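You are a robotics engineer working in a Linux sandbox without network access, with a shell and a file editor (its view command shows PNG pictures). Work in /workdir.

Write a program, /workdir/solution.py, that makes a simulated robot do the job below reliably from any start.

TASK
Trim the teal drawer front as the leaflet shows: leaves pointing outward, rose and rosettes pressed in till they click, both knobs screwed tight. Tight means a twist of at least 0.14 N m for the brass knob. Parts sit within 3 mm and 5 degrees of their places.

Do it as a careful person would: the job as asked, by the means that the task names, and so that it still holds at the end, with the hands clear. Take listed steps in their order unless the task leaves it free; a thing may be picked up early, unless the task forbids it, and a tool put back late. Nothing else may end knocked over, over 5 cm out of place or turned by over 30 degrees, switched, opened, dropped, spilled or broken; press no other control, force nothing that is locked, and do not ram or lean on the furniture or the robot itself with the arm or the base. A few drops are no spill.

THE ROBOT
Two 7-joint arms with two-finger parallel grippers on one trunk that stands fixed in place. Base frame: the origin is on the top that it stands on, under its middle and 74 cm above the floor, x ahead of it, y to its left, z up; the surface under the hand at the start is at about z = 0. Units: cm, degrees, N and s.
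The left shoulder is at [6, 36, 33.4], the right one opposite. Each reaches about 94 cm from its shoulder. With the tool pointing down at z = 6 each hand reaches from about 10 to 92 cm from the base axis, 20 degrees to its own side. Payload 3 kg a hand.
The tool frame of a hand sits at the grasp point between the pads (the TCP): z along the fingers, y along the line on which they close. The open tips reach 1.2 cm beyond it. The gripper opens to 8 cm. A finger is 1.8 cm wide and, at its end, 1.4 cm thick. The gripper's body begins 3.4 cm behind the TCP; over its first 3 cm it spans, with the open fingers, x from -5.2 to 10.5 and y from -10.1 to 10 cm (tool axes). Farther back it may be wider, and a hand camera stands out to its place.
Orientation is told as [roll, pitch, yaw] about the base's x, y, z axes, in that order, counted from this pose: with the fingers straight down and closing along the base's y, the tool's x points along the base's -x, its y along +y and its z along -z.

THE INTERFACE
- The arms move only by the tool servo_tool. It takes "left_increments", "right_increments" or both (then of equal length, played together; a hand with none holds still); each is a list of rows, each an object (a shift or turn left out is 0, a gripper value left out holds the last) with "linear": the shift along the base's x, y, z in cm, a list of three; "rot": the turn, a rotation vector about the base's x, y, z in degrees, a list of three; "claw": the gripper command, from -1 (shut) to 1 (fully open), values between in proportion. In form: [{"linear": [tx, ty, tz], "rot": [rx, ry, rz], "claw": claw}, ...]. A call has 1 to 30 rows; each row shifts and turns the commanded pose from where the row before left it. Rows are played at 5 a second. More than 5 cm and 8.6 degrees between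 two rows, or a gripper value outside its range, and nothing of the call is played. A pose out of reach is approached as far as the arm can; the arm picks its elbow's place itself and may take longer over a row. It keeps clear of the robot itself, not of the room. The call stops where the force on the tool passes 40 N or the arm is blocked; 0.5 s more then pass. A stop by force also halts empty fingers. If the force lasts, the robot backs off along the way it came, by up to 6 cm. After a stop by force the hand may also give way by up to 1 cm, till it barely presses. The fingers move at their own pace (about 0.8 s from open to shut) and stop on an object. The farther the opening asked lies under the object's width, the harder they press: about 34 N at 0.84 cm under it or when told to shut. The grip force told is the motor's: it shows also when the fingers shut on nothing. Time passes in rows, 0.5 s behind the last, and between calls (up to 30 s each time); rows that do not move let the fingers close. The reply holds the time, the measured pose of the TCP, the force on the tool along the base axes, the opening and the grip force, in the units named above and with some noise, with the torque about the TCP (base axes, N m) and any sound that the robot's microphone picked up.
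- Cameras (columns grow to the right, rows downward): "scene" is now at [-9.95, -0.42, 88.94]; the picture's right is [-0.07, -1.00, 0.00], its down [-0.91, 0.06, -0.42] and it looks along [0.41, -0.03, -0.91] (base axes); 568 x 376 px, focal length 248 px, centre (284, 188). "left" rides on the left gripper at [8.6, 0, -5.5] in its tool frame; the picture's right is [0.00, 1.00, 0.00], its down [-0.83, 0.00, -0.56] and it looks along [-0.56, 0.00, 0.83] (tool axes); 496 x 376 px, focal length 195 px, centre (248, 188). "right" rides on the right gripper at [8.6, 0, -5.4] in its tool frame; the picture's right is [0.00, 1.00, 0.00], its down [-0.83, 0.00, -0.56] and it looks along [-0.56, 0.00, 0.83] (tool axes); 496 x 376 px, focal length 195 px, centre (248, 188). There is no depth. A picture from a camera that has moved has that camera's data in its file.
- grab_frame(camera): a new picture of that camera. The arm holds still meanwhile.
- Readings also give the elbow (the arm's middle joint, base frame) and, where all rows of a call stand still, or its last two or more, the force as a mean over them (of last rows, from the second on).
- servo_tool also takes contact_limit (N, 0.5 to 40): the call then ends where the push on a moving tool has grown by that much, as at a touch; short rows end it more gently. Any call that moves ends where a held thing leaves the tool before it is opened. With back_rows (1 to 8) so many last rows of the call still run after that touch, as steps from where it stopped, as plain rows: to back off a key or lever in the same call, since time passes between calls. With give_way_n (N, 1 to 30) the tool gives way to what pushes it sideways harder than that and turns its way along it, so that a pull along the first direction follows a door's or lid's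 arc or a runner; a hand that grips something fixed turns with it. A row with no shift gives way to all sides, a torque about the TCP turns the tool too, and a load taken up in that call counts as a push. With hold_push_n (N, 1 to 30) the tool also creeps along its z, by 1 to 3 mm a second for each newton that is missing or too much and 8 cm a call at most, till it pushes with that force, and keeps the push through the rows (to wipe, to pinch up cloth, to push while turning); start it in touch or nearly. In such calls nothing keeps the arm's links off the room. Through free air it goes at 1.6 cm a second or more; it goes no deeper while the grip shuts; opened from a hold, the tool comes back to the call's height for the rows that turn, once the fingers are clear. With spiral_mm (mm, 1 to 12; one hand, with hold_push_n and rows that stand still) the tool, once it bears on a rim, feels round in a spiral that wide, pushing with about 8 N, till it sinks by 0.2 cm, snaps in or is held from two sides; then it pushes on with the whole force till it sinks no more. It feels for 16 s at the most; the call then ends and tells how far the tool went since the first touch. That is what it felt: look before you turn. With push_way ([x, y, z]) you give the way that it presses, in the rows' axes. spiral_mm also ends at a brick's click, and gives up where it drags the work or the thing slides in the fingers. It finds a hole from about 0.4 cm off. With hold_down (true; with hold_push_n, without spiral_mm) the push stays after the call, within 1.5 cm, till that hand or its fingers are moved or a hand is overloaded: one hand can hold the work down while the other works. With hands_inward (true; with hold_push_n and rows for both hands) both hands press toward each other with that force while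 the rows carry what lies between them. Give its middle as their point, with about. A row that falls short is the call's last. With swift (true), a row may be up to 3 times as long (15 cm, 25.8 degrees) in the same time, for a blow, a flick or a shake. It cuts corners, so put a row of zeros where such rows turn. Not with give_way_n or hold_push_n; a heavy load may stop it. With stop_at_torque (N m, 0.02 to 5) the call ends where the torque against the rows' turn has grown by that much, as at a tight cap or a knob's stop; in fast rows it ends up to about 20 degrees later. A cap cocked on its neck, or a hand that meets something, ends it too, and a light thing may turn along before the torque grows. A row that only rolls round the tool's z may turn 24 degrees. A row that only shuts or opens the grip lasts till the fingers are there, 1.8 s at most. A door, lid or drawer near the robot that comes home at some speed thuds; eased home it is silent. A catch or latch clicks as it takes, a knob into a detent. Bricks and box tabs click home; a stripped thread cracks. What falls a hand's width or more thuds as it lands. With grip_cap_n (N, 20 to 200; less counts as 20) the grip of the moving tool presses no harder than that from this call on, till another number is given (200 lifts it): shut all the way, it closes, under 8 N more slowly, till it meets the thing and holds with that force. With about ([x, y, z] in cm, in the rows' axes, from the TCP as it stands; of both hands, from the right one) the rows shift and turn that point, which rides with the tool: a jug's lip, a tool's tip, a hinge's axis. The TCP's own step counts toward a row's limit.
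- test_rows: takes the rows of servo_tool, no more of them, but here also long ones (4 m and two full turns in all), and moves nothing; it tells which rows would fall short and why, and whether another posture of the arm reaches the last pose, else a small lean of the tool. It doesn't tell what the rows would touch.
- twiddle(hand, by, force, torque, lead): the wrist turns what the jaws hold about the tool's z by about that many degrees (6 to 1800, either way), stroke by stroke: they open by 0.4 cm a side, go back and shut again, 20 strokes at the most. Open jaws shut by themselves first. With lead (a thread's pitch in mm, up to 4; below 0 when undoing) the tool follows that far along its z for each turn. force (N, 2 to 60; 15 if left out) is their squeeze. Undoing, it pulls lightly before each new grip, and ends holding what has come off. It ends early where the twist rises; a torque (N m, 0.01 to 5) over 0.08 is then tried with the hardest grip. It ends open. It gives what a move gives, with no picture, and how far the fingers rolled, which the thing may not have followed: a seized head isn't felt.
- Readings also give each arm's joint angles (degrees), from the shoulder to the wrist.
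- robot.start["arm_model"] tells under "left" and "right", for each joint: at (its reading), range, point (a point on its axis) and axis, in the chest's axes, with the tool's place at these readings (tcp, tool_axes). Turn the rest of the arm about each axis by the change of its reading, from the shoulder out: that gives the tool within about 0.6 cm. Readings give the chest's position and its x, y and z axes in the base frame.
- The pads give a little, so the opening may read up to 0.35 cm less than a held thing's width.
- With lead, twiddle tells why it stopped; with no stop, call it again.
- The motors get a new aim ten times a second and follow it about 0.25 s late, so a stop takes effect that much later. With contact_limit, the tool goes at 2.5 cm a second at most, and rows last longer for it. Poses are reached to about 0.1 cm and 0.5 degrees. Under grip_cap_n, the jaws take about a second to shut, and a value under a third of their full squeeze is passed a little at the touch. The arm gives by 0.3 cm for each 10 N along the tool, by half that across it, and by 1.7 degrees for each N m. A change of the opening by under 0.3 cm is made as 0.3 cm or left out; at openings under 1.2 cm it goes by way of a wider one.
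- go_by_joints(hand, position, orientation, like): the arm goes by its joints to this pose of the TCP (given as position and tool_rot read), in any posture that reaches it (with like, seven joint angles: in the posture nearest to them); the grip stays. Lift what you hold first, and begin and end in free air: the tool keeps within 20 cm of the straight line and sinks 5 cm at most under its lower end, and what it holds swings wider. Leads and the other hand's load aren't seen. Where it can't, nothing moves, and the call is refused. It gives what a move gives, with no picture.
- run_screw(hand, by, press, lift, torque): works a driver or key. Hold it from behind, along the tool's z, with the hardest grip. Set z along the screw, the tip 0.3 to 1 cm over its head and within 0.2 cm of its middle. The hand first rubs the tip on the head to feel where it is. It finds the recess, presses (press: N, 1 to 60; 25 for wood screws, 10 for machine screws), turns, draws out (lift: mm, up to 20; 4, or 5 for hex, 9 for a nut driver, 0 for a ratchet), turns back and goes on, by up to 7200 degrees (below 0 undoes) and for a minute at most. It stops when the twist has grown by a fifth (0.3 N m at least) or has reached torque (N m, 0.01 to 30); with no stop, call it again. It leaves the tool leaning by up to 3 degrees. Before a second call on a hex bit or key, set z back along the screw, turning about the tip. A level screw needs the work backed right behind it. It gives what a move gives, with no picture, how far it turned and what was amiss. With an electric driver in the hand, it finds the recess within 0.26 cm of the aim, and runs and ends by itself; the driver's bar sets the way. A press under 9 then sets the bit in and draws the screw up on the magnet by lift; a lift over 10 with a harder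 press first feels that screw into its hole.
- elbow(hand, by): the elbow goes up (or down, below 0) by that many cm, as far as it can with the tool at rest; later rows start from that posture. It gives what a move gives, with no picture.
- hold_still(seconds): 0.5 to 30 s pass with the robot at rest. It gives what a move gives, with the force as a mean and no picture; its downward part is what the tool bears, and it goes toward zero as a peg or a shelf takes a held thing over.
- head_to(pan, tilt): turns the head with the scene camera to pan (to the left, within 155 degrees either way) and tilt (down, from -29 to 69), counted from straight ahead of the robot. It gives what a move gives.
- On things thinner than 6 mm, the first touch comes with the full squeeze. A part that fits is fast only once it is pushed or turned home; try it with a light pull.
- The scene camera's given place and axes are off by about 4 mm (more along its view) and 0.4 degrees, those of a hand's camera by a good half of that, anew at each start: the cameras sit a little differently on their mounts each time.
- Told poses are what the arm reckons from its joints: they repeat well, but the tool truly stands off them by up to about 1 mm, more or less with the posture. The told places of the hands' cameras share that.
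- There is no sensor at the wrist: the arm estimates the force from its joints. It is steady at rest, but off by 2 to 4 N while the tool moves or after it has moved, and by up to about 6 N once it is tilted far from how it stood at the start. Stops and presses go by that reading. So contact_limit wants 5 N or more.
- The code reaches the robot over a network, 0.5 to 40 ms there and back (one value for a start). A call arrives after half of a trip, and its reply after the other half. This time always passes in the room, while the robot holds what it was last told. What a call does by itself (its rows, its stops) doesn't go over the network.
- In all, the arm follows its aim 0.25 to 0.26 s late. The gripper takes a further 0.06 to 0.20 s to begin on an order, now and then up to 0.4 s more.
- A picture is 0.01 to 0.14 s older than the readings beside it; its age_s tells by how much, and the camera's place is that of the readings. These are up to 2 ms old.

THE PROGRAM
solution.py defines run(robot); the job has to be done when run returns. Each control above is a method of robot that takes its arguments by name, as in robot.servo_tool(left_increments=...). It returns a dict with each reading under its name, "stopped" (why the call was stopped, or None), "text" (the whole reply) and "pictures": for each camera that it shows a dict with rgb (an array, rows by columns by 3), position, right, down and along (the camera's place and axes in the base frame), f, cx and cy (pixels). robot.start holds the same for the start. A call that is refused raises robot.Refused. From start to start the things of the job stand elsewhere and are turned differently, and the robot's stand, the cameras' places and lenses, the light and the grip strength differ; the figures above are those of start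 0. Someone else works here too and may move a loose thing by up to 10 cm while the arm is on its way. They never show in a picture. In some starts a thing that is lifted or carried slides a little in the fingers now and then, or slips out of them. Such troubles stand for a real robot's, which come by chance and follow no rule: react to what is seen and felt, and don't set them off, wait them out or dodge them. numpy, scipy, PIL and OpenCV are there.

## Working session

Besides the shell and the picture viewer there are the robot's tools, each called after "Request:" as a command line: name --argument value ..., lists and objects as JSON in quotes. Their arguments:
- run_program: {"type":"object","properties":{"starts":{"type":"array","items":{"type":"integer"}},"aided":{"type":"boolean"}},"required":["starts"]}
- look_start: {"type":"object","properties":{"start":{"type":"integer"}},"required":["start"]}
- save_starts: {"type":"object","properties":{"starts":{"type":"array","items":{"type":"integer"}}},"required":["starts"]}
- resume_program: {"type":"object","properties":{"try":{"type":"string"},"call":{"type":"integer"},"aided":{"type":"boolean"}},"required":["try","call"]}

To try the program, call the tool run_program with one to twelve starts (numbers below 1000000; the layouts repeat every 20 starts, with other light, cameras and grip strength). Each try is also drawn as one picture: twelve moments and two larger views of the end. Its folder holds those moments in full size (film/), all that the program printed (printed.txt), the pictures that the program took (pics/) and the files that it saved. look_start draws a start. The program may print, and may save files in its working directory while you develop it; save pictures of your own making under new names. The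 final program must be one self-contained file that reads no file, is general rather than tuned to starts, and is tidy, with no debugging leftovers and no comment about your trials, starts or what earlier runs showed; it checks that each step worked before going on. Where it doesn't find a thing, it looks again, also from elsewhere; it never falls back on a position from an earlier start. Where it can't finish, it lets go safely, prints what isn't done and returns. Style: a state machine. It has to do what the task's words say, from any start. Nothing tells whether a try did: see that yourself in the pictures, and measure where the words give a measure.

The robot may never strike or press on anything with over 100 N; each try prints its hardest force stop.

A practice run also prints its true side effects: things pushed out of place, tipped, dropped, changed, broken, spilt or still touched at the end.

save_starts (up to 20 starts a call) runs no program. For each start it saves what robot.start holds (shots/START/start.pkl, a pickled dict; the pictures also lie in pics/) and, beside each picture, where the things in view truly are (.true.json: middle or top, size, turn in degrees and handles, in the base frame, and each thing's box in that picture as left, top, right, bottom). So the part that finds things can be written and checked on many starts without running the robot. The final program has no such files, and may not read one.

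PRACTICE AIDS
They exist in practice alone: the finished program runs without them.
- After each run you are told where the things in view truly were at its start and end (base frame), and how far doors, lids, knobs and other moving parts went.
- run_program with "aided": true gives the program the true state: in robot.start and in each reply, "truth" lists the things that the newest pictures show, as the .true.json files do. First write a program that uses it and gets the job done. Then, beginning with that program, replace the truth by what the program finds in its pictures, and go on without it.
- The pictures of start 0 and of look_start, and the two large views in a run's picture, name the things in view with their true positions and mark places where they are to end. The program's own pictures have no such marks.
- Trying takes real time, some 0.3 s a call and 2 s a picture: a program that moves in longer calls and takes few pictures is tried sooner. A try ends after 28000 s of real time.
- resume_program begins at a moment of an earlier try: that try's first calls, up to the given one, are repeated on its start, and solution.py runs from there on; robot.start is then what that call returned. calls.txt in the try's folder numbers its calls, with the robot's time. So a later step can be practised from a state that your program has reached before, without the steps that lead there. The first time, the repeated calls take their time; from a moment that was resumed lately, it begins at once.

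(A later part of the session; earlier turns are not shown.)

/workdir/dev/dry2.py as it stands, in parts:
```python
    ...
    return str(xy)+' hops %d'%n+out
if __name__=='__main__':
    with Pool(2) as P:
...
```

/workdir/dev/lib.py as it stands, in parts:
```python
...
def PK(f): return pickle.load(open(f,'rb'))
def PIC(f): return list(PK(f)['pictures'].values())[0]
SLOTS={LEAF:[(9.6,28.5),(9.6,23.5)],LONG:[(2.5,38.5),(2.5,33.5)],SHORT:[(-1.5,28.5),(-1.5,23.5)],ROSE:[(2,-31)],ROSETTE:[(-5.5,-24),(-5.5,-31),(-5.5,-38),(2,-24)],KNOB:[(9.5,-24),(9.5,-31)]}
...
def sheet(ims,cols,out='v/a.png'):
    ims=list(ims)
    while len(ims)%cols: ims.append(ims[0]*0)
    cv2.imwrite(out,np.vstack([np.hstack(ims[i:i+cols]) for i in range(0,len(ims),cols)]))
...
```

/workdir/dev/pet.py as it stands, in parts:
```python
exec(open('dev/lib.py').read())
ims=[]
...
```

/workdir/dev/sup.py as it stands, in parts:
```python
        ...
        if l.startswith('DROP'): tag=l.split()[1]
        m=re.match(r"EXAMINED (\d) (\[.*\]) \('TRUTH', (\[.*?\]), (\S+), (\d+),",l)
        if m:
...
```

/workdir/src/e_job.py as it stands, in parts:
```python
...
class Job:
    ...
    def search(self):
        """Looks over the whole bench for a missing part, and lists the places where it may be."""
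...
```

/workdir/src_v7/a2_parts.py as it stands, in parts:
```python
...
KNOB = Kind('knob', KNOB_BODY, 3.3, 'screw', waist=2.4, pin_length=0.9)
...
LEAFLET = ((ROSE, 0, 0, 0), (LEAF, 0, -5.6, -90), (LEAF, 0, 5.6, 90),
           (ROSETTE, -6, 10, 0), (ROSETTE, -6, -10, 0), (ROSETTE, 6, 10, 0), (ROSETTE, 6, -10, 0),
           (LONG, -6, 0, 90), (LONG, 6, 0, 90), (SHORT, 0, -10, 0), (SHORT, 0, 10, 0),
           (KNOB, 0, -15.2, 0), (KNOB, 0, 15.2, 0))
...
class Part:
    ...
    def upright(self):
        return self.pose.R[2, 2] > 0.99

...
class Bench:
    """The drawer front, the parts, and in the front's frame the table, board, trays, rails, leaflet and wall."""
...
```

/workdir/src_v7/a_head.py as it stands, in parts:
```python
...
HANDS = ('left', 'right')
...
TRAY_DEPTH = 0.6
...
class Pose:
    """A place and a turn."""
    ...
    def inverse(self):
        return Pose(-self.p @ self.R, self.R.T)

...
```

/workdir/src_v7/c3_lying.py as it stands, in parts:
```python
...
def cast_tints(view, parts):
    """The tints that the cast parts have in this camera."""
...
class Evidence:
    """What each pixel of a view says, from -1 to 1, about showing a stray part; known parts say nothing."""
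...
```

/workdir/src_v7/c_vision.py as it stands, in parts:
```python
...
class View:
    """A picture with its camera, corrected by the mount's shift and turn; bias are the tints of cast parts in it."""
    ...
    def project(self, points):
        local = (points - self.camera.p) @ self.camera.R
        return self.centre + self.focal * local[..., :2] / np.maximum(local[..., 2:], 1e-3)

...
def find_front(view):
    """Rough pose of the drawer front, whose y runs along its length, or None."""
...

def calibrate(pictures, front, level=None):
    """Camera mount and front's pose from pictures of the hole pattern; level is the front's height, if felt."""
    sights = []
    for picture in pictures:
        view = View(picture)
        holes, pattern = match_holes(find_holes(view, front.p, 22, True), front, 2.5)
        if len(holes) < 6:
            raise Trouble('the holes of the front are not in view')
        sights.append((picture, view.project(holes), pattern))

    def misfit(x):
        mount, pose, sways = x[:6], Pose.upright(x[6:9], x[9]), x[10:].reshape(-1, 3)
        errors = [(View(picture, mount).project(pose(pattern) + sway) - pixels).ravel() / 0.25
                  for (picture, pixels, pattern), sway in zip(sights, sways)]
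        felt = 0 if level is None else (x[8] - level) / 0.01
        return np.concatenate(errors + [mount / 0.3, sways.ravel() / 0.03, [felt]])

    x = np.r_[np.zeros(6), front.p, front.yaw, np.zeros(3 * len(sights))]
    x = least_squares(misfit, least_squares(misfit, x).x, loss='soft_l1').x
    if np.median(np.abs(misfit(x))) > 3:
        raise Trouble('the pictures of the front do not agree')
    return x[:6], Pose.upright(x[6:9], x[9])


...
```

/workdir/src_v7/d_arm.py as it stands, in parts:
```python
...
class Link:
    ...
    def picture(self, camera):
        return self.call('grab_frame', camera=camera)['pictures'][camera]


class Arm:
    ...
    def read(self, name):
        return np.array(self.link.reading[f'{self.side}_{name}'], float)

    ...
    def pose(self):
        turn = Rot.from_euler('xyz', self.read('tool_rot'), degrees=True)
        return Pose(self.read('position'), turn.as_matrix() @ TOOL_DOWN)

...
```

Request:
run_program --starts '[20,21,22,23,24,25,26,27]' --aided true

```text
start 20: the program ran to its end; ended at 1720 s after 801 calls; force stops 0; side effects: none; picture: runs/032_start20/film.png
truly, at the start (base frame, cm): long beaded moulding middle [28.5, 36.0, 3.0], turned 0.0 degrees; long beaded moulding middle [28.5, 31.0, 3.0], turned 0.0 degrees; short beaded moulding middle [24.5, 26.0, 3.0], turned 0.0 degrees; short beaded moulding middle [24.5, 21.0, 3.0], turned 0.0 degrees; cast leaf middle [35.4, 26.0, 2.9], turned 0.0 degrees; cast leaf middle [35.4, 21.0, 2.9], turned 0.0 degrees; small cast rosette middle [20.5, -26.5, 3.3], turned -90.0 degrees; small cast rosette middle [20.5, -33.5, 3.3], turned -90.0 degrees; small cast rosette middle [28.0, -26.5, 3.3], turned -90.0 degrees; large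 cast rose middle [28.0, -33.5, 3.6], turned -90.0 degrees; brass knob middle [35.5, -26.5, 3.9], turned -90.0 degrees; brass knob middle [35.5, -33.5, 3.9], turned -90.0 degrees; drawer front leaflet middle [61.5, -2.8, 13.3], turned -90.0 degrees; trim carrying board middle [32.5, -2.5, 1.4], turned -90.0 degrees; drawer front middle [26.0, -2.5, 2.4], turned -90.0 degrees
truly, at the end (base frame, cm): long beaded moulding middle [32.0, -2.5, 3.6], turned -90.0 degrees; long beaded moulding middle [20.0, -2.5, 3.6], turned 90.0 degrees; short beaded moulding middle [26.0, -12.6, 3.6], turned 0.0 degrees; short beaded moulding middle [26.1, 7.4, 3.6], turned 180.0 degrees; cast leaf middle [26.1, 2.9, 3.5], turned 90.0 degrees; cast leaf middle [26.0, -8.0, 3.5], turned -89.0 degrees; small cast rosette middle [20.0, -12.5, 3.9], turned -91.0 degrees; small cast rosette middle [32.1, 7.4, 3.9], turned -91.0 degrees; small cast rosette middle [32.0, -12.6, 3.9], turned -90.0 degrees; small cast rosette middle [20.1, 7.5, 3.9], turned -90.0 degrees; large cast rose middle [26.0, -2.5, 4.2], turned -90.0 degrees; brass knob middle [26.1, 12.7, 4.5], turned -146.0 degrees; brass knob middle [26.0, -17.7, 4.5], turned -80.0 degrees
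grasp: the left arm falls short of [ 20. -34.   7.]
carry: dev drop
carry: dev drop
examine: a knob is nowhere to be seen
inspect: the top of the knob is 0.9 cm off

start 21: the program ran to its end; ended at 2085 s after 794 calls; force stops 0; side effects: none; picture: runs/032_start21/film.png
truly, at the start (base frame, cm): long beaded moulding middle [28.5, 31.0, 3.0], turned 0.0 degrees; long beaded moulding middle [28.5, 26.0, 3.0], turned 0.0 degrees; short beaded moulding middle [24.5, 21.0, 3.0], turned 0.0 degrees; short beaded moulding middle [24.5, 16.0, 3.0], turned 0.0 degrees; cast leaf middle [35.3, 21.0, 2.9], turned 0.0 degrees; cast leaf middle [35.3, 16.0, 2.9], turned 0.0 degrees; small cast rosette middle [20.5, -31.5, 3.3], turned -90.0 degrees; small cast rosette middle [28.0, -31.5, 3.3], turned -90.0 degrees; large cast rose middle [28.0, -38.5, 3.6], turned -90.0 degrees; brass knob middle [35.5, -31.5, 3.9], turned -90.0 degrees; brass knob middle [35.5, -38.5, 3.9], turned -90.0 degrees; drawer front leaflet middle [61.0, -7.5, 13.3], turned -90.0 degrees; trim carrying board middle [32.5, -7.5, 1.4], turned -90.0 degrees
truly, at the end (base frame, cm): long beaded moulding middle [20.1, -7.6, 3.6], turned -90.0 degrees; long beaded moulding middle [32.1, -7.6, 3.6], turned 90.0 degrees; short beaded moulding middle [26.1, -17.6, 3.6], turned -180.0 degrees; short beaded moulding middle [26.0, 2.4, 3.6], turned 0.0 degrees; cast leaf middle [26.0, -2.1, 3.5], turned 90.0 degrees; cast leaf middle [26.1, -13.0, 3.5], turned -90.0 degrees; small cast rosette middle [20.1, -17.6, 3.9], turned -89.0 degrees; small cast rosette middle [32.1, -17.6, 3.9], turned -90.0 degrees; small cast rosette middle [32.0, 2.4, 3.9], turned -90.0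 degrees; small cast rosette middle [20.0, 2.4, 3.9], turned -90.0 degrees; large cast rose middle [26.1, -7.6, 4.2], turned -88.0 degrees; brass knob middle [26.1, -22.8, 4.5], turned -98.0 degrees; brass knob middle [26.0, 7.6, 4.5], turned -146.0 degrees
carry: dev drop
carry: dev drop
grasp: the fingers missed the knob
grasp: the fingers missed the knob
fasten: the knob does not come tight

start 22: the program ran to its end; ended at 1200 s after 530 calls; force stops 0; side effects: none; picture: runs/032_start22/film.png
truly, at the start (base frame, cm): long beaded moulding middle [33.5, 36.0, 3.0], turned 0.0 degrees; long beaded moulding middle [33.5, 31.0, 3.0], turned 0.0 degrees; short beaded moulding middle [29.5, 26.0, 3.0], turned 0.0 degrees; short beaded moulding middle [29.5, 21.0, 3.0], turned 0.0 degrees; cast leaf middle [40.3, 26.0, 2.9], turned 0.0 degrees; cast leaf middle [40.3, 21.0, 2.9], turned 0.0 degrees; small cast rosette middle [25.5, -26.5, 3.3], turned -90.0 degrees; small cast rosette middle [25.5, -33.5, 3.3], turned -90.0 degrees; small cast rosette middle [25.5, -40.5, 3.3], turned -90.0 degrees; small cast rosette middle [33.0, -26.5, 3.3], turned -90.0 degrees; large cast rose middle [33.0, -33.5, 3.6], turned -90.0 degrees; brass knob middle [40.5, -26.5, 3.9], turned -90.0 degrees; brass knob middle [40.5, -33.5, 3.9], turned -90.0 degrees; drawer front leaflet middle [66.4, -0.3, 13.3], turned -90.0 degrees; trim carrying board middle [37.5, -2.5, 1.4], turned -90.0 degrees; drawer front middle [31.0, -2.5, 2.4], turned -90.0 degrees
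truly, at the end (base frame, cm): long beaded moulding middle [37.0, -2.6, 3.6], turned 90.0 degrees; long beaded moulding middle [25.0, -2.5, 3.6], turned 90.0 degrees; short beaded moulding middle [31.1, 7.5, 3.6], turned 0.0 degrees; short beaded moulding middle [31.0, -12.6, 3.6], turned 0.0 degrees; cast leaf middle [31.0, -8.0, 3.5], turned -91.0 degrees; cast leaf middle [31.0, 2.9, 3.5], turned 90.0 degrees; small cast rosette middle [25.0, -12.5, 3.9], turned -91.0 degrees; small cast rosette middle [37.1, 7.4, 3.9], turned -91.0 degrees; small cast rosette middle [37.0, -12.6, 3.9], turned -89.0 degrees; small cast rosette middle [25.1, 7.5, 3.9], turned -90.0 degrees; large cast rose middle [31.0, -2.6, 4.2], turned -90.0 degrees; brass knob middle [31.1, 12.6, 4.5], turned -112.0 degrees; brass knob middle [30.9, -17.8, 4.5], turned -90.0 degrees
carry: dev drop
carry: dev drop

start 23: the program ran to its end; ended at 1634 s after 778 calls; force stops 0; side effects: none; picture: runs/032_start23/film.png
truly, at the start (base frame, cm): long beaded moulding middle [28.5, 41.0, 3.0], turned 0.0 degrees; long beaded moulding middle [28.5, 36.0, 3.0], turned 0.0 degrees; short beaded moulding middle [24.5, 31.0, 3.0], turned 0.0 degrees; short beaded moulding middle [24.5, 26.0, 3.0], turned 0.0 degrees; cast leaf middle [35.3, 31.0, 2.9], turned 0.0 degrees; cast leaf middle [35.3, 26.0, 2.9], turned 0.0 degrees; small cast rosette middle [20.5, -21.5, 3.3], turned -90.0 degrees; small cast rosette middle [20.5, -28.5, 3.3], turned -90.0 degrees; small cast rosette middle [20.5, -35.5, 3.3], turned -90.0 degrees; small cast rosette middle [28.0, -21.5, 3.3], turned -90.0 degrees; large cast rose middle [28.0, -28.5, 3.6], turned -90.0 degrees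; brass knob middle [35.5, -21.5, 3.9], turned -90.0 degrees; brass knob middle [35.5, -28.5, 3.9], turned -90.0 degrees; drawer front leaflet middle [61.4, 1.4, 13.3], turned -91.0 degrees; trim carrying board middle [32.5, 2.5, 1.4], turned -90.0 degrees; drawer front middle [26.0, 2.5, 2.4], turned -90.0 degrees
truly, at the end (base frame, cm): long beaded moulding middle [32.0, 2.5, 3.6], turned -90.0 degrees; long beaded moulding middle [20.0, 2.6, 3.6], turned 90.0 degrees; short beaded moulding middle [26.0, 12.5, 3.6], turned 180.0 degrees; short beaded moulding middle [26.0, -7.5, 3.6], turned 180.0 degrees; cast leaf middle [26.0, 8.0, 3.5], turned 90.0 degrees; cast leaf middle [26.0, -2.9, 3.5], turned -90.0 degrees; small cast rosette middle [20.0, -7.5, 3.9], turned -91.0 degrees; small cast rosette middle [32.1, 12.5, 3.9], turned -91.0 degrees; small cast rosette middle [32.0, -7.5, 3.9], turned -89.0 degrees; small cast rosette middle [20.1, 12.5, 3.9], turned -90.0 degrees; large cast rose middle [26.0, 2.5, 4.2], turned -91.0 degrees; brass knob middle [25.9, -12.7, 4.5], turned 149.0 degrees; brass knob middle [26.1, 17.7, 4.5], turned 152.0 degrees
carry: dev drop
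carry: dev drop
examine: a knob is nowhere to be seen

start 24: the program ran to its end; ended at 1204 s after 541 calls; force stops 0; side effects: none; picture: runs/032_start24/film.png
truly, at the start (base frame, cm): long beaded moulding middle [33.5, 46.0, 3.0], turned 0.0 degrees; long beaded moulding middle [33.5, 41.0, 3.0], turned 0.0 degrees; short beaded moulding middle [29.5, 36.0, 3.0], turned 0.0 degrees; short beaded moulding middle [29.5, 31.0, 3.0], turned 0.0 degrees; cast leaf middle [40.3, 36.0, 2.9], turned 0.0 degrees; cast leaf middle [40.3, 31.0, 2.9], turned 0.0 degrees; small cast rosette middle [25.5, -16.5, 3.3], turned -90.0 degrees; small cast rosette middle [25.5, -23.5, 3.3], turned -90.0 degrees; small cast rosette middle [25.5, -30.5, 3.3], turned -90.0 degrees; small cast rosette middle [33.0, -16.5, 3.3], turned -90.0 degrees; large cast rose middle [33.0, -23.5, 3.6], turned -90.0 degrees; brass knob middle [40.5, -16.5, 3.9], turned -90.0 degrees; brass knob middle [40.5, -23.5, 3.9], turned -90.0 degrees; drawer front leaflet middle [66.0, 7.5, 13.3], turned -90.0 degrees; trim carrying board middle [37.5, 7.5, 1.4], turned -90.0 degrees; drawer front middle [31.0, 7.5, 2.4], turned -90.0 degrees
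truly, at the end (base frame, cm): long beaded moulding middle [25.0, 7.5, 3.6], turned 90.0 degrees; long beaded moulding middle [37.0, 7.4, 3.6], turned -90.0 degrees; short beaded moulding middle [31.0, -2.5, 3.6], turned 180.0 degrees; short beaded moulding middle [31.1, 17.4, 3.6], turned 180.0 degrees; cast leaf middle [31.0, 12.9, 3.5], turned 90.0 degrees; cast leaf middle [31.0, 2.0, 3.5], turned -90.0 degrees; small cast rosette middle [25.0, -2.5, 3.9], turned -90.0 degrees; small cast rosette middle [37.1, 17.4, 3.9], turned -90.0 degrees; small cast rosette middle [37.0, -2.6, 3.9], turned -91.0 degrees; small cast rosette middle [25.1, 17.5, 3.9], turned -90.0 degrees; large cast rose middle [31.0, 7.5, 4.2], turned -90.0 degrees; brass knob middle [31.0, -7.7, 4.5], turned -2.0 degrees; brass knob middle [31.1, 22.7, 4.5], turned 34.0 degrees
carry: dev drop
carry: dev drop

start 25: the program ran to its end; ended at 3812 s after 1893 calls; force stops 0; side effects: none; picture: runs/032_start25/film.png
truly, at the start (base frame, cm): long beaded moulding middle [33.5, 41.0, 3.0], turned 0.0 degrees; long beaded moulding middle [33.5, 36.0, 3.0], turned 0.0 degrees; short beaded moulding middle [29.5, 31.0, 3.0], turned 0.0 degrees; short beaded moulding middle [29.5, 26.0, 3.0], turned 0.0 degrees; cast leaf middle [40.3, 31.0, 2.9], turned 0.0 degrees; cast leaf middle [40.3, 26.0, 2.9], turned 0.0 degrees; small cast rosette middle [25.5, -21.5, 3.3], turned -90.0 degrees; small cast rosette middle [25.5, -28.5, 3.3], turned -90.0 degrees; small cast rosette middle [25.5, -35.5, 3.3], turned -90.0 degrees; small cast rosette middle [33.0, -21.5, 3.3], turned -90.0 degrees; large cast rose middle [33.0, -28.5, 3.6], turned -90.0 degrees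; brass knob middle [40.5, -21.5, 3.9], turned -90.0 degrees; brass knob middle [40.5, -28.5, 3.9], turned -90.0 degrees; drawer front leaflet middle [66.0, 2.5, 13.3], turned -90.0 degrees; trim carrying board middle [37.5, 2.5, 1.4], turned -90.0 degrees
truly, at the end (base frame, cm): long beaded moulding middle [37.0, 2.6, 3.6], turned -90.0 degrees; long beaded moulding middle [25.0, 2.6, 3.6], turned -90.0 degrees; short beaded moulding middle [31.0, 12.5, 3.6], turned 0.0 degrees; short beaded moulding middle [30.9, -7.5, 3.6], turned -180.0 degrees; cast leaf middle [31.0, 8.0, 3.5], turned 90.0 degrees; cast leaf middle [31.0, -2.9, 3.5], turned -90.0 degrees; small cast rosette middle [37.0, 12.5, 3.9], turned -90.0 degrees; small cast rosette middle [25.0, 12.6, 3.9], turned -91.0 degrees; small cast rosette middle [36.9, -7.5, 3.9], turned -91.0 degrees; small cast rosette middle [24.9, -7.4, 3.9], turned -90.0 degrees; large cast rose middle [31.0, 2.6, 4.2], turned -84.0 degrees; brass knob middle [36.0, 0.9, 5.1], turned -31.0 degrees; brass knob middle [30.9, -12.6, 4.5], turned -90.0 degrees
carry: dev drop
carry: dev drop
grasp: the fingers missed the knob
grasp: the fingers missed the knob
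grasp: the fingers missed the knob
grasp: the fingers missed the knob
grasp: the fingers missed the knob
grasp: the fingers missed the knob
grasp: the fingers missed the knob
approach: the knob is not where it was
grasp: the fingers missed the knob
Not done: the knob at [0.0, 15.2] cm from the middle of the front.

start 26: the program ran to its end; ended at 1251 s after 556 calls; force stops 0; side effects: none; picture: runs/032_start26/film.png
truly, at the start (base frame, cm): long beaded moulding middle [33.5, 31.0, 3.0], turned 0.0 degrees; long beaded moulding middle [33.5, 26.0, 3.0], turned 0.0 degrees; short beaded moulding middle [29.5, 21.0, 3.0], turned 0.0 degrees; short beaded moulding middle [29.5, 16.0, 3.0], turned 0.0 degrees; cast leaf middle [40.3, 21.0, 2.9], turned 0.0 degrees; cast leaf middle [40.3, 16.0, 2.9], turned 0.0 degrees; small cast rosette middle [25.5, -31.5, 3.3], turned -90.0 degrees; small cast rosette middle [25.5, -38.5, 3.3], turned -90.0 degrees; small cast rosette middle [33.0, -31.5, 3.3], turned -90.0 degrees; large cast rose middle [33.0, -38.5, 3.6], turned -90.0 degrees; brass knob middle [40.5, -31.5, 3.9], turned -90.0 degrees; brass knob middle [40.5, -38.5, 3.9], turned -90.0 degrees; drawer front leaflet middle [66.0, -7.5, 13.3], turned -90.0 degrees; trim carrying board middle [37.5, -7.5, 1.4], turned -90.0 degrees
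truly, at the end (base frame, cm): long beaded moulding middle [37.0, -7.5, 3.6], turned -90.0 degrees; long beaded moulding middle [25.0, -7.5, 3.6], turned -90.0 degrees; short beaded moulding middle [31.1, 2.5, 3.6], turned -1.0 degrees; short beaded moulding middle [31.0, -17.5, 3.6], turned 180.0 degrees; cast leaf middle [31.0, -13.0, 3.5], turned -91.0 degrees; cast leaf middle [31.0, -2.1, 3.5], turned 89.0 degrees; small cast rosette middle [25.0, -17.5, 3.9], turned -92.0 degrees; small cast rosette middle [37.0, -17.6, 3.9], turned -90.0 degrees; small cast rosette middle [37.1, 2.4, 3.9], turned -98.0 degrees; small cast rosette middle [25.1, 2.5, 3.9], turned -92.0 degrees; large cast rose middle [31.0, -7.5, 4.2], turned -90.0 degrees; brass knob middle [31.0, -22.7, 4.5], turned 133.0 degrees; brass knob middle [31.1, 7.7, 4.5], turned 176.0 degrees
carry: dev drop
carry: dev drop

start 27: the program ran to its end; ended at 1367 s after 630 calls; force stops 0; side effects: none; picture: runs/032_start27/film.png
truly, at the start (base frame, cm): long beaded moulding middle [33.5, 36.0, 3.0], turned 0.0 degrees; long beaded moulding middle [33.5, 31.0, 3.0], turned 0.0 degrees; short beaded moulding middle [29.5, 26.0, 3.0], turned 0.0 degrees; short beaded moulding middle [29.5, 21.0, 3.0], turned 0.0 degrees; cast leaf middle [40.3, 26.0, 2.9], turned 0.0 degrees; cast leaf middle [40.3, 21.0, 2.9], turned 0.0 degrees; small cast rosette middle [25.5, -26.5, 3.3], turned -90.0 degrees; small cast rosette middle [25.5, -33.5, 3.3], turned -90.0 degrees; small cast rosette middle [25.5, -40.5, 3.3], turned -90.0 degrees; small cast rosette middle [33.0, -26.5, 3.3], turned -90.0 degrees; large cast rose middle [33.0, -33.5, 3.6], turned -90.0 degrees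; brass knob middle [40.5, -26.5, 3.9], turned -90.0 degrees; brass knob middle [40.5, -33.5, 3.9], turned -90.0 degrees; drawer front leaflet middle [66.0, -2.5, 13.3], turned -90.0 degrees; trim carrying board middle [37.5, -2.5, 1.4], turned -90.0 degrees; drawer front middle [31.0, -2.5, 2.4], turned -90.0 degrees
truly, at the end (base frame, cm): long beaded moulding middle [25.0, -2.5, 3.6], turned 90.0 degrees; long beaded moulding middle [37.0, -2.6, 3.6], turned -90.0 degrees; short beaded moulding middle [30.9, -12.6, 3.6], turned 0.0 degrees; short beaded moulding middle [31.1, 7.5, 3.6], turned 180.0 degrees; cast leaf middle [31.0, -8.0, 3.5], turned -90.0 degrees; cast leaf middle [31.0, 2.9, 3.5], turned 90.0 degrees; small cast rosette middle [25.0, -12.5, 3.9], turned -90.0 degrees; small cast rosette middle [37.1, 7.4, 3.9], turned -90.0 degrees; small cast rosette middle [37.0, -12.6, 3.9], turned -90.0 degrees; small cast rosette middle [25.1, 7.5, 3.9], turned -89.0 degrees; large cast rose middle [31.0, -2.5, 4.2], turned -90.0 degrees; brass knob middle [31.1, 12.7, 4.5], turned -88.0 degrees; brass knob middle [30.9, -17.7, 4.5], turned -83.0 degrees
carry: the part slipped out of the right hand
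carry: dev drop
carry: dev drop
```

```bash
cd /workdir; for s in 20 21 23 25; do echo == $s; grep -n "DROP\|FOUND\|EXAMINED\|TROUBLE\|^PLAN\|HELD\|LIFTED\| twidd \|FEEL" runs/032_start$s/log.txt | awk '/DROP knob/{c++} c>=2' | head -24 | sed -E "s/\{'by.*0.2\}//; s/'TRUTH', //; s/, \[[-0-9. ,]*\]\)$/)/; s/array//" | cut -c1-190; done
```

```text
== 20
611:DROP knob [ 5.3 -2.9  7.8]
624:FOUND [(0.05, [26.3, -4.3, 5.1]), (0.05, [25.7, -4.4, 5.6]), (0.04, [26.2, -4.8, 5.6])]
635:EXAMINED 4 [(0.13, [26.77, -5.4, 5.62], 101), (0.13, [26.79, -5.45, 5.56], 103)] ([22.9, -5.9, 5.4], -33.0, 180)
650:EXAMINED 4 [(0.14, [22.73, -5.85, 4.36], 1), (0.14, [22.73, -5.85, 5.24], 180)] ([22.9, -5.9, 5.4], -33.0, 180)
671:EXAMINED 4 [(-0.18, [26.97, 21.64, 8.47], 168), (-0.27, [25.13, 19.45, 8.98], 162)] ([22.9, -5.9, 5.4], -33.0, 180)
695:EXAMINED 4 [(-0.04, [24.13, -33.69, 8.61], 121), (-0.04, [22.59, -32.79, 8.47], 98)] ([26.0, -17.7, 4.5], -80.0, 0)
712:EXAMINED 4 [(-0.25, [26.92, 23.52, 6.26], 117), (-0.25, [22.76, 21.82, 5.56], 124)] ([22.9, -5.9, 5.4], -33.0, 180)
731:EXAMINED 4 [(0.23, [15.21, -37.76, 6.41], 102), (0.23, [15.95, -38.92, 5.83], 121)] ([26.0, -17.7, 4.5], -80.0, 0)
732:EXAMINED 0 [] 
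752:EXAMINED 4 [(-0.01, [33.1, 8.14, 7.28], 123), (-0.05, [32.79, 9.25, 6.2], 68)] ([22.9, -5.9, 5.4], -33.0, 180)
765:EXAMINED 4 [(-0.06, [30.57, -26.08, 8.38], 97), (-0.1, [30.79, -25.84, 8.94], 79)] ([26.0, -17.7, 4.5], -80.0, 0)
766:TROUBLE examine knob12 Trouble('a knob is nowhere to be seen')
777:FOUND [(0.42, [22.8, -5.9, 4.9]), (0.4, [22.8, -6.0, 4.9]), (0.39, [22.9, -6.1, 5.1])]
788:EXAMINED 4 [(0.44, [22.75, -5.76, 4.36], 1), (0.44, [22.86, -5.73, 5.5], 180)] ([22.9, -5.9, 5.4], -33.0, 180)
790:PLAN knob12 left [22.76 -5.75  3.16] [ 0.  -0.   2.6] yaw -157 lean 0 w 3.0 second None tray  berth [ 35.5 -33.5   2.7] cpu 208
800:HELD [ 35.46 -33.54   9.66] 0 0 ([35.6, -33.5, 10.8], -86.0, 177)
814:FEEL 0.93
815:TROUBLE inspect knob12 Trouble('the top of the knob is 0.9 cm off')
826:FOUND [(0.31, [35.3, -33.8, 4.3]), (0.31, [35.5, -33.9, 4.3]), (0.31, [35.4, -33.9, 4.3])]
838:EXAMINED 4 [(0.64, [33.89, -28.65, 4.78], 179), (0.43, [33.84, -28.5, 3.76], 1)] ([34.0, -28.7, 4.8], -83.0, 180)
851:EXAMINED 4 [(0.62, [33.83, -28.61, 4.75], 179), (0.45, [33.88, -28.7, 3.77], 2)] ([34.0, -28.7, 4.8], -83.0, 180)
853:PLAN knob12 right [ 33.84 -28.62   5.95] [0.01 0.   1.85] yaw -53 lean 0 w 3.0 second (3.0, ([0. , 0. , 2.6])) tray  berth [ 35.5 -33.5   2.7] cpu 234
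866:LIFTED [ 33.8  -28.6    9.65] 128 179 ([33.8, -28.8, 9.7], -84.0, 178)
886:HELD [ 35.53 -33.52   9.65] 0 0 ([35.5, -33.4, 9.6], -148.0, 3)
== 21
604:DROP knob [0.4 9.3 8.2]
616:FOUND [(0.22, [28.7, -0.1, 4.8]), (0.21, [28.7, -0.2, 4.8]), (0.2, [29.6, -0.0, 5.2])]
627:EXAMINED 4 [(0.38, [28.11, -0.33, 4.69], 77), (0.38, [28.09, -0.33, 4.64], 75)] ([28.3, -0.5, 4.6], -93.0, 78)
629:PLAN knob12 right [26.97 -0.06  4.43] [0.9  0.   1.17] yaw -104 lean 0 w 4.12 second (3.0, ([-0.08, -0.  ,  2.58])) tray  berth [ 35.5 -31.5   2.7] cpu 173
641:TROUBLE grasp knob12 Trouble('the fingers missed the knob')
652:FOUND [(0.24, [29.2, 0.6, 5.0]), (0.24, [29.2, 0.5, 5.0]), (0.22, [28.5, 0.3, 4.7])]
663:EXAMINED 4 [(0.37, [27.81, 0.14, 4.74], 79), (0.33, [28.71, 0.34, 5.64], 154)] ([28.0, 0.0, 4.6], -95.0, 78)
665:PLAN knob12 right [26.66  0.41  4.51] [1.13 0.41 1.16] yaw -99 lean -20 w 4.12 second (3.0, ([-0.07, -0.04,  2.58])) tray  berth [ 35.7 -38.4   2.7] cpu 228
674:TROUBLE grasp knob12 Trouble('the fingers missed the knob')
685:FOUND [(0.15, [28.0, 1.3, 5.2]), (0.15, [28.1, 1.3, 5.1]), (0.14, [28.2, 1.4, 4.9])]
697:EXAMINED 4 [(0.35, [27.62, 0.77, 4.53], 74), (0.35, [27.49, 0.75, 4.42], 82)] ([27.7, 0.5, 4.6], -93.0, 78)
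699:PLAN knob12 left [26.48  0.94  4.19] [1.15 0.   2.74] yaw 172 lean 0 w 3.0 second None tray  berth [42.4 -0.4  2.6] cpu 271
722:FOUND [(0.41, [43.8, 1.6, 3.1]), (0.4, [43.4, 1.6, 3.8]), (0.4, [43.5, 1.6, 4.0])]
738:EXAMINED 4 [(0.6, [43.25, 0.42, 2.73], 78), (0.6, [43.23, 0.42, 2.69], 75)] ([43.3, 0.3, 2.8], -28.0, 78)
740:PLAN knob12 right [42.5  -0.49  2.48] [ 1.05 -0.    1.16] yaw -40 lean 0 w 4.12 second (3.0, ([-0.08, -0.  ,  2.58])) tray  berth [ 35.7 -38.4   2.7] cpu 315
754:LIFTED [43.25  0.35  8.93] -130 78 ([43.3, 0.3, 9.0], -28.0, 78)
770:HELD [ 35.75 -38.42   9.83] -120 0 ([35.7, -38.5, 9.7], 19.0, 2)
787:FEEL 0.04
789:PLAN knob12 right [ 35.72 -38.43   2.7 ] [-0.  -0.   2.6] yaw -180 lean 0 w 3.0 second None seat  berth [25.8  7.7  3.3] cpu 316
825:675 1515.7 twidd r 25.99 7.3 5.78 | -0.1 0.5 -69.2 F 0.0 1.2 -0.1 g 4.46 0.0   fingers rolled: 1090.0 | strokes: 5
826:676 1577.9 twidd r 25.82 7.15 5.79 | 0.2 0.9 -69.9 F -1.0 -0.3 -0.1 g 5.45 0.0   fingers rolled: 900.0 | strokes: 6
827:677 1640.7 twidd r 25.8 6.81 5.77 | 0.0 0.7 -70.3 F -1.2 0.3 -0.7 g 5.4 0.0   fingers rolled: 900.0 | strokes: 6
828:678 1703.5 twidd r 25.79 6.66 6.1 | -0.1 0.7 -70.5 F -0.4 1.4 -1.2 g 5.39 0.0   fingers rolled: 900.0 | strokes: 6
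829:679 1747.5 twidd r 25.84 6.66 5.72 | 0.2 -0.4 109.2 F -0.2 1.6 -1.1 g 0.46 17.5   fingers rolled: 360.0 | strokes: 3 | stopped: the grip shut on nothing
== 23
566:DROP knob [ 5.3 -9.   8.3]
579:FOUND [(0.24, [24.6, -10.5, 5.1]), (0.23, [23.9, -9.8, 4.9]), (0.23, [24.0, -9.6, 5.1])]
591:EXAMINED 4 [(0.34, [23.7, -10.31, 4.8], 96), (0.34, [23.72, -10.37, 4.86], 96)] ([23.7, -10.2, 4.8], -51.0, 94)
593:PLAN knob12 left [ 22.86 -11.15   4.92] [ 0.89  0.   -2.93] yaw 135 lean 0 w -1.3 second None tray  berth [25.  -9.   4.9] cpu 122
610:FOUND [(0.2, [26.2, -9.0, 5.1]), (0.2, [26.8, -9.4, 5.5]), (0.19, [26.6, -8.9, 5.1])]
622:EXAMINED 4 [(0.29, [25.92, -9.64, 4.81], 94), (0.26, [26.54, -9.52, 4.4], 1)] ([26.1, -9.6, 4.8], -89.0, 94)
633:EXAMINED 4 [(0.27, [25.98, -9.78, 4.73], 92), (0.23, [26.01, -9.74, 4.73], 71)] ([26.1, -9.6, 4.8], -89.0, 94)
649:EXAMINED 4 [(-0.19, [11.43, 13.31, 7.21], 116), (-0.2, [17.32, 11.25, 7.41], 122)] ([26.1, -9.6, 4.8], -89.0, 94)
685:EXAMINED 3 [(-0.32, [20.11, 31.91, 6.92], 137), (-0.32, [22.41, 29.88, 5.02], 133)] ([26.1, -9.6, 4.8], -89.0, 94)
705:EXAMINED 4 [(0.06, [25.95, -27.39, 5.22], 73), (0.06, [24.68, -28.81, 6.83], 1)] ([25.9, -12.6, 4.5], 149.0, 0)
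728:EXAMINED 4 [(-0.22, [39.34, 44.12, 3.35], 122), (-0.24, [39.19, 44.35, 3.51], 124)] ([26.1, -9.6, 4.8], -89.0, 94)
752:EXAMINED 4 [(0.22, [14.93, -36.65, 5.55], 43), (0.21, [16.22, -36.78, 6.75], 140)] ([25.9, -12.6, 4.5], 149.0, 0)
753:EXAMINED 0 [] 
772:EXAMINED 4 [(0.01, [33.22, 13.16, 6.41], 1), (-0.04, [32.57, 14.44, 6.92], 110)] ([26.1, -9.6, 4.8], -89.0, 94)
787:EXAMINED 4 [(-0.01, [32.14, -22.67, 8.28], 96), (-0.11, [32.04, -22.67, 7.67], 0)] ([25.9, -12.6, 4.5], 149.0, 0)
788:TROUBLE examine knob12 Trouble('a knob is nowhere to be seen')
799:FOUND [(0.2, [26.4, -8.9, 5.3]), (0.19, [27.1, -9.1, 5.1]), (0.19, [27.0, -9.1, 5.0])]
811:EXAMINED 4 [(0.31, [25.99, -9.68, 4.8], 95), (0.28, [26.65, -9.47, 5.22], 179)] ([26.1, -9.6, 4.8], -89.0, 94)
813:PLAN knob12 right [24.82 -9.93  4.89] [1.18 0.21 1.16] yaw -79 lean -10 w 4.12 second (3.0, ([-0.08, -0.  ,  2.58])) tray  berth [ 35.5 -28.4   2.7] cpu 238
829:LIFTED [26.03 -9.73  9.25] 16 95 ([26.0, -9.7, 9.3], -85.0, 93)
852:HELD [ 35.49 -28.38   9.71] 0 0 ([35.5, -28.4, 9.7], 148.0, 4)
866:FEEL 0.0
868:PLAN knob12 right [ 35.52 -28.4    2.73] [0.  0.  2.6] yaw -90 lean 0 w 3.0 second None seat  berth [25.9 17.7  3.3] cpu 239
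901:741 1531.4 twidd r 26.11 17.71 6.32 | 0.5 0.0 -40.6 F -1.8 -0.5 -1.1 g 4.46 0.0   fingers rolled: 1210.0 | strokes: 7
== 25
597:DROP knob [ 4.4 -1.2  8.6]
608:FOUND [(0.05, [36.2, 1.8, 4.8]), (0.04, [36.4, 1.4, 4.8]), (0.04, [36.5, 0.8, 5.3])]
620:EXAMINED 4 [(0.3, [36.17, 0.95, 4.39], 1), (0.29, [35.92, 0.83, 4.76], 40)] ([36.0, 0.9, 5.1], -31.0, 39)
632:EXAMINED 4 [(0.28, [36.26, 0.77, 4.4], 2), (0.27, [35.94, 0.86, 4.79], 38)] ([36.0, 0.9, 5.1], -31.0, 39)
648:EXAMINED 4 [] 
667:EXAMINED 4 [(-0.22, [29.06, 22.66, 4.1], 127), (-0.22, [28.73, 22.52, 4.02], 133)] ([36.0, 0.9, 5.1], -31.0, 39)
682:EXAMINED 4 [(-0.06, [27.65, -28.06, 8.57], 100), (-0.07, [28.56, -29.49, 8.26], 70)] ([30.9, -12.6, 4.5], -90.0, 0)
698:EXAMINED 4 [(-0.08, [31.1, 24.66, 8.7], 70), (-0.11, [28.26, 28.18, 8.94], 110)] ([36.0, 0.9, 5.1], -31.0, 39)
716:EXAMINED 4 [(0.27, [32.93, -36.08, 6.32], 51), (0.22, [21.38, -32.93, 6.8], 121)] ([30.9, -12.6, 4.5], -90.0, 0)
730:EXAMINED 4 [] 
748:EXAMINED 4 [(0.03, [37.5, 13.79, 10.53], 158), (0.03, [37.31, 13.49, 7.96], 118)] ([36.0, 0.9, 5.1], -31.0, 39)
765:EXAMINED 4 [(0.32, [41.23, -24.67, 6.73], 156), (0.31, [40.92, -24.99, 5.64], 80)] ([30.9, -12.6, 4.5], -90.0, 0)
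774:EXAMINED 4 [(0.36, [36.29, -30.95, 5.96], 179), (0.36, [38.22, -32.83, 4.62], 180)] ([30.9, -12.6, 4.5], -90.0, 0)
776:PLAN knob12 left [ 36.27 -30.95   7.16] [0.01 0.   1.85] yaw -163 lean 0 w 3.0 second (3.0, ([0. , 0. , 2.6])) tray  berth [ 40.4 -28.6   2.7] cpu 153
784:TROUBLE grasp knob12 Trouble('the fingers missed the knob')
795:FOUND [(0.04, [36.5, 1.1, 5.3]), (0.04, [36.4, 1.1, 5.3]), (0.03, [36.2, 1.5, 5.2])]
805:EXAMINED 4 [(0.32, [29.25, -34.53, 4.61], 179), (0.31, [29.41, -34.42, 3.85], 77)] ([30.9, -12.6, 4.5], -90.0, 0)
823:EXAMINED 4 [(-0.46, [25.77, -40.52, 3.6], 143), (-0.55, [26.34, -36.31, 4.76], 148)] ([30.9, -12.6, 4.5], -90.0, 0)
844:EXAMINED 4 [(0.15, [14.09, -8.48, 4.65], 75), (0.13, [21.22, -6.06, 8.16], 101)] ([30.9, -12.6, 4.5], -90.0, 0)
863:EXAMINED 4 [(-0.21, [28.75, 22.43, 4.03], 127), (-0.23, [29.4, 21.7, 3.46], 119)] ([36.0, 0.9, 5.1], -31.0, 39)
878:EXAMINED 4 [(-0.03, [27.91, -28.51, 9.54], 179), (-0.04, [28.15, -30.7, 7.93], 98)] ([30.9, -12.6, 4.5], -90.0, 0)
894:EXAMINED 4 [(-0.14, [28.12, 28.4, 7.08], 113), (-0.15, [27.72, 27.01, 9.1], 132)] ([36.0, 0.9, 5.1], -31.0, 39)
913:EXAMINED 4 [(-0.08, [39.23, 13.0, 6.59], 30), (-0.11, [38.16, 14.57, 7.94], 151)] ([36.0, 0.9, 5.1], -31.0, 39)
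930:EXAMINED 4 [(0.32, [39.45, -24.5, 4.99], 179), (0.3, [40.64, -25.31, 6.12], 146)] ([30.9, -12.6, 4.5], -90.0, 0)
```

```bash
cd /workdir; sed -n 805,840p runs/032_start21/log.txt | cut -c1-170; ls -t dev/*.py | head -14 | tr '\n' ' '; wc -l dev/b[123].py; head -30 dev/b3.py | cut -c1-220
```

```text
659 1406.9 servo r 35.65 -38.34 6.47 | 0.2 0.0 -180.0 F -0.2 1.0 -0.6 g 2.87 28.8  {'contact_limit': 15} 
660 1408.4 servo r 35.7 -38.38 11.13 | -0.1 0.1 -179.4 F -0.4 1.2 -1.2 g 2.87 28.9   
661   picture p107_knob12
HOLES [[0.04, -0.08, 0.0]]
662 1410.1 go_by r 46.22 -37.98 18.94 | 16.1 20.3 -160.5 F -1.0 0.8 -1.6 g 2.87 29.4 [-34, 1, 48, 144, 133, -20, 39]  
   REFUSED go_by_joints it found no way there; nothing moved [ 52.  -13.1  21.9] [ 28.   1.   8. 142.  90.   1.  66.]
663 1411.7 go_by r 52.08 -27.14 20.6 | 17.5 28.6 -137.7 F -0.7 -0.3 0.1 g 2.87 29.2 [-25, 2, 50, 143, 112, -10, 52]  
664 1413.7 go_by r 51.93 -13.06 21.93 | 16.4 32.9 -114.8 F -0.7 -0.5 0.5 g 2.87 29.1 [20, 2, 16, 142, 91, 0, 65]  
665 1416.3 go_by r 34.03 9.19 21.68 | 6.0 25.6 -74.3 F 0.2 0.5 0.8 g 2.87 28.7 [72, 2, -13, 141, 45, 20, 94]  
666 1418.2 go_by r 25.79 7.71 11.08 | 0.1 0.1 -59.7 F -1.1 0.6 -0.5 g 2.87 28.7 [115, 18, -46, 140, 28, 29, 106]  
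667   picture p108_knob12
668 1419.2 servo r 25.98 7.82 11.15 | -0.1 -0.1 -59.4 F -0.7 1.0 -1.1 g 2.87 28.7   
669 1421.3 servo r 25.93 7.72 7.28 | -0.1 -0.1 -59.4 F -0.5 0.2 0.2 g 2.87 28.8  {'contact_limit': 10} 
670 1422.0 servo r 25.94 7.71 7.27 | -0.1 -0.1 -59.9 F -0.4 0.4 0.5 g 2.87 29.0   
671 1422.7 servo r 25.9 7.74 7.37 | 0.1 0.2 -59.5 F -0.6 0.4 -0.5 g 2.87 29.6   
672 1425.2 servo r 25.99 7.75 6.72 | 0.1 0.2 -59.5 F 0.0 0.3 0.4 g 2.87 29.1  {'contact_limit': 6} stopped in row 10 (right hand): TOUCH
INSERT [ 0.04 -0.01  0.82]
673 1442.2 servo r 25.96 7.61 6.06 | 0.1 -0.1 -58.9 F -2.0 1.3 7.7 g 2.86 28.8  {'hold_push_n': 10, 'push_way': [0, 0, -1], 'spiral_mm': 4} the right tool went since the 
SPIRAL [ 0.01 -0.15  0.16]
674 1444.4 servo r 25.93 7.67 5.73 | 0.1 0.0 -58.9 F -1.8 0.7 1.6 g 2.86 29.4  {'contact_limit': 8} stopped in row 8 (right hand): TOUCH
675 1515.7 twidd r 25.99 7.3 5.78 | -0.1 0.5 -69.2 F 0.0 1.2 -0.1 g 4.46 0.0  {'by': 1800, 'lead': 1.0, 'torque': 0.2} fingers rolled: 1090.0 | strokes: 5
676 1577.9 twidd r 25.82 7.15 5.79 | 0.2 0.9 -69.9 F -1.0 -0.3 -0.1 g 5.45 0.0  {'by': 1800, 'lead': 1.0, 'torque': 0.2} fingers rolled: 900.0 | strokes: 6
677 1640.7 twidd r 25.8 6.81 5.77 | 0.0 0.7 -70.3 F -1.2 0.3 -0.7 g 5.4 0.0  {'by': 1800, 'lead': 1.0, 'torque': 0.2} fingers rolled: 900.0 | strokes: 6
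678 1703.5 twidd r 25.79 6.66 6.1 | -0.1 0.7 -70.5 F -0.4 1.4 -1.2 g 5.39 0.0  {'by': 1800, 'lead': 1.0, 'torque': 0.2} fingers rolled: 900.0 | strokes: 6
679 1747.5 twidd r 25.84 6.66 5.72 | 0.2 -0.4 109.2 F -0.2 1.6 -1.1 g 0.46 17.5  {'by': 1800, 'lead': 1.0, 'torque': 0.2} fingers rolled: 360.0 | strokes: 3 | stopped: th
TROUBLE fasten knob12 Trouble('the knob does not come tight')
680 1748.3 servo r 25.84 6.66 5.72 | 0.2 -0.4 109.2 F -0.2 1.6 -1.1 g 1.66 0.0   
681 1749.9 servo r 25.85 6.66 7.8 | 0.2 -0.4 109.2 F -0.4 0.8 -1.1 g 1.66 0.0  {'contact_limit': 15} 
682 1751.2 servo r 25.83 6.63 10.71 | 0.2 -0.4 109.2 F -0.4 1.5 -2.3 g 1.66 0.0   
683 1752.8 go_by r 46.67 -18.16 32.96 | -6.2 4.0 52.3 F 0.0 0.8 -2.1 g 1.66 0.1 [16, -17, 10, 138, -5, 60, -25]  
684 1754.4 go_by r 33.96 -41.99 52.06 | 0.1 -0.3 0.1 F -0.8 1.6 -0.6 g 1.66 0.1 [-11, -47, -1, 132, 0, 95, -12]  
685   picture p109_knob12
686 1756.6 servo l 33.99 42.02 52.02 | -0.1 -0.2 0.0 F 2.3 3.1 -2.2 g 8.0 0.1   
687   picture p110_knob12
688 1758.0 servo r 33.97 -42.01 52.03 | 0.0 0.0 -0.1 F -0.7 1.5 -0.8 g 8.0 0.0   
689   picture p111_knob12
dev/slipk.py dev/sup.py dev/pet.py dev/clean_v7.py dev/slip.py dev/b3.py dev/moved.py dev/dbg.py dev/b2.py dev/b1.py dev/last_full.py dev/kn.py dev/k3.py dev/dry2.py   14 dev/b1.py
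  20 dev/b2.py
  14 dev/b3.py
  48 total
import glob,re,collections,numpy as np
H=collections.defaultdict(list); C=collections.defaultdict(list); R=collections.defaultdict(list)
for f in sorted(glob.glob('runs/02[0158]_*/log.txt')+glob.glob('runs/019_*/log.txt')):
    L=open(f).read().split('\n')
    for i,l in enumerate(L):
        if l.startswith('PLAN'): k=re.sub(r'\d','',l.split()[1]); seat=' seat ' in l
        n=[float(x) for x in re.findall(r'-?\d+\.\d*',l.split('TRUTH')[0])]
        if l.startswith('HOVER'): H[k].append(n[-1])
        if l.startswith('CHECK'): C[k,seat].append((abs(n[0]),abs(n[1]),abs(n[3]),n[4]))
        if l.startswith('REVIEW'): R[l.split()[1]].append(n[0])
for k,v in H.items(): print('HOVER',k,len(v),np.sort(v)[:14])
for k,v in sorted(C.items()):
    v=np.array(v); print('CHECK',k,len(v),'x',np.sort(v[:,0])[-7:],'y',np.sort(v[:,1])[-7:],'yaw',np.sort(v[:,2])[-4:],'share',np.sort(v[:,3])[:8])
for k,v in R.items(): print('REVIEW',k,len(v),np.sort(v)[:10])
```

```bash
cd /workdir; export OMP_NUM_THREADS=1; sed -n 112,137p src/c_vision.py; cat > dev/kcase.py <<'E'
exec(open('dev/lib.py').read())
import re
def setup(d):
    L=open(d+'/log.txt').read().split('\n'); names=[l.split()[-1] for l in L if ' picture ' in l]
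    P=lambda n: PK(f'{d}/{n}.pkl')
    st=[n for n in names if n.endswith('start')]; cam=lambda n: list(P(n)['pictures'])[0]
    front=find_front(View(PIC(f'{d}/{st[0]}.pkl'))); mounts={}
    for s in HANDS:
        pics=[PIC(f'{d}/{n}.pkl') for n in st if cam(n)==s][:3]
        _,front=calibrate(pics,front); mounts[s],front=calibrate(pics,front,3.33)
    mounts['scene']=np.zeros(6)
    homes=[Part(k,front@Pose.upright((x,y,-TRAY_DEPTH),0)) for k,v in SLOTS.items() for x,y in v]
    bias={cam(n):cast_tints(View(PIC(f'{d}/{n}.pkl'),mounts[cam(n)]),homes) for n in st[-3:]}
    view=lambda n: View(PIC(f'{d}/{n}.pkl'),mounts[cam(n)],bias[cam(n)])
    ref=[view(n) for n in st[-3:]]
    cases=[]; pend=[]; tag=''; done=0
    for i,l in enumerate(L):
        if l.startswith('PLAN'): tag=l.split()[1]; pend=[]
        if ' picture ' in l: pend.append(l.split()[-1])
        if l.startswith(('FOUND','EXAMINED')):
            n=3 if l[0]=='F' else int(l.split()[1])
            if tag.startswith('knob') and n>1:
                ns=pend[-n:]; T={}
                for q in ns:
                    for t in P(q).get('truth') or []:
                        if 'knob' in t['name']: T[tuple(np.round(t['centre']))]=t
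                b=Bench(); b.front=front; k=int(tag[4:])
                b.seated=[Part(kind,Pose.upright((x,y,0),yaw)) for kind,x,y,yaw in LEAFLET[:max(k,11)]]
                stray=None
                for t in T.values():
                    c=np.array(t['centre']); loc=front.inverse()(c)
                    if t['tilt']<3 and k<12 and min(np.hypot(loc[0]-x,loc[1]-y) for x,y in SLOTS[KNOB])<.5: b.loose.append(Part(KNOB,Pose.upright((c[0],c[1],2.7),0)))
                    elif not(k==12 and np.hypot(loc[0],loc[1]+15.2)<.5): stray=t
                m=re.search(r'\[\((-?[\d.]+), (\[.*?\])',l)
                if m: cases.append(dict(d=d,line=i+1,rough=l[0]=='F',views=[view(q) for q in ns],bench=b,truth=stray,was=(float(m[1]),np.array(eval(m[2]))),ref=ref))
            pend=[]
    return cases
if __name__=='__main__':
    import copyreg
    out=[]
    for d in sorted(glob.glob('runs/032_*')+glob.glob('runs/029_*')):
        try: cs=setup(d)
        except Exception as e: print(d,repr(e)); continue
        n=0; keep=[]; seen=set()
        for c in cs:
            t=c['truth']; hit=t is not None and (c['rough'] or np.linalg.norm(c['was'][1]-t['centre'])<7)
            if not hit and (c['rough'] or c['was'][0]<0.2 or n>=4): continue
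            key=(c['rough'],tuple(t['centre'])) if hit else None
            if hit and key in seen and not d.endswith('032_start20'): continue
            seen.add(key); n+=not hit; c['hit']=hit; keep.append(c)
        for c in keep:
            b=c.pop('bench'); c['front']=(b.front.p,b.front.R); c['nseat']=len(b.seated); c['loose']=[p.pose.p for p in b.loose]
            for k in ('views','ref'): c[k]=[(v.picture,v.camera.p,v.camera.R,v.bias) for v in c[k]]
        out+=keep; print(d,len(cs),len(keep))
    pickle.dump(out,open('dev/kcases.pkl','wb'))
E
time python3 dev/kcase.py | tr '\n' ';'
```

```text
def calibrate(pictures, front, level=None):
    """Camera mount and front's pose from pictures of the hole pattern; level is the front's height, if felt."""
    sights = []
    for picture in pictures:
        view = View(picture)
        holes, pattern = match_holes(find_holes(view, front.p, 22, True), front, 2.5)
        if len(holes) < 6:
            raise Trouble('the holes of the front are not in view')
        sights.append((picture, view.project(holes), pattern))

    def misfit(x):
        mount, pose, sways = x[:6], Pose.upright(x[6:9], x[9]), x[10:].reshape(-1, 3)
        errors = [(View(picture, mount).project(pose(pattern) + sway) - pixels).ravel() / 0.25
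                  for (picture, pixels, pattern), sway in zip(sights, sways)]
        felt = 0 if level is None else (x[8] - level) / 0.01
        return np.concatenate(errors + [mount / 0.3, sways.ravel() / 0.03, [felt]])

    x = np.r_[np.zeros(6), front.p, front.yaw, np.zeros(3 * len(sights))]
    x = least_squares(misfit, least_squares(misfit, x).x, loss='soft_l1').x
    if np.median(np.abs(misfit(x))) > 3:
        raise Trouble('the pictures of the front do not agree')
    return x[:6], Pose.upright(x[6:9], x[9])


runs/029_start21 34 6;runs/029_start23 2 2;runs/029_start24 2 2;runs/029_start26 4 4;runs/029_start29 2 2;runs/029_start30 2 2;runs/029_start32 2 2;runs/029_start34 2 2;runs/029_start37 25 8;runs/029_start38 4 4;runs/032_start20 16 11;runs/032_start21 12 12;runs/032_start22 4 4;runs/032_start23 16 7;runs/032_start24 4 4;runs/032_start25 86 8;runs/032_start26 4 4;runs/032_start27 4 4;
real	0m25.564s
user	0m22.869s
sys	0m2.667s
```

```bash
cd /workdir; export OMP_NUM_THREADS=1; cat > dev/kload.py <<'E'
exec(open('/workdir/dev/lib.py').read())
def mkview(t):
    v=View(t[0],np.zeros(6),t[3]); v.camera=Pose(t[1],t[2]); return v
C=PK('/workdir/dev/kcases.pkl')
for c in C:
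    b=Bench(); b.front=Pose(*c['front']); b.seated=[Part(kind,Pose.upright((x,y,0),yaw)) for kind,x,y,yaw in LEAFLET[:c['nseat']]]
    b.loose=[Part(KNOB,Pose.upright(p,0)) for p in c['loose']]; c['bench']=b
    c['views']=[mkview(t) for t in c['views']]; c['ref']=[mkview(t) for t in c['ref']]
E
cat > dev/kv.py <<'E'
exec(open('/workdir/dev/kload.py').read())
ims=[]
sel=[c for c in C if not c['rough'] and c['hit'] and (c['d'][-11:],c['line']) in (('032_start20',650),('032_start20',788),('032_start25',620),('032_start23',622))]
for c in sel:
    p=np.array(c['truth']['centre'])
    for v in c['views']:
        e=Evidence(v,KNOB,c['bench']); q=v.project(p); r=v.focal*3.4/np.linalg.norm(p-v.camera.p); size=160; s=size/2/r
        M=np.array([[s,0,size/2-s*q[0]],[0,s,size/2-s*q[1]]])
        ims.append(cv2.warpAffine(v.picture['rgb'][...,::-1].copy(),M,(size,size),flags=cv2.INTER_CUBIC))
        ims.append(cv2.warpAffine(np.repeat((127+127*e.odds[...,:1]).astype(np.uint8),3,2),M,(size,size)))
    print(c['d'],c['line'],c['views'][0].bias.round(2))
sheet(ims,8)
E
python3 dev/kv.py
```

```text
runs/032_start20 650 [ 0.19 -0.07  0.12]
runs/032_start20 788 [ 0.19 -0.07  0.12]
runs/032_start23 622 [ 0.26 -0.09  0.17]
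runs/032_start25 620 [ 0.24 -0.05  0.19]
```

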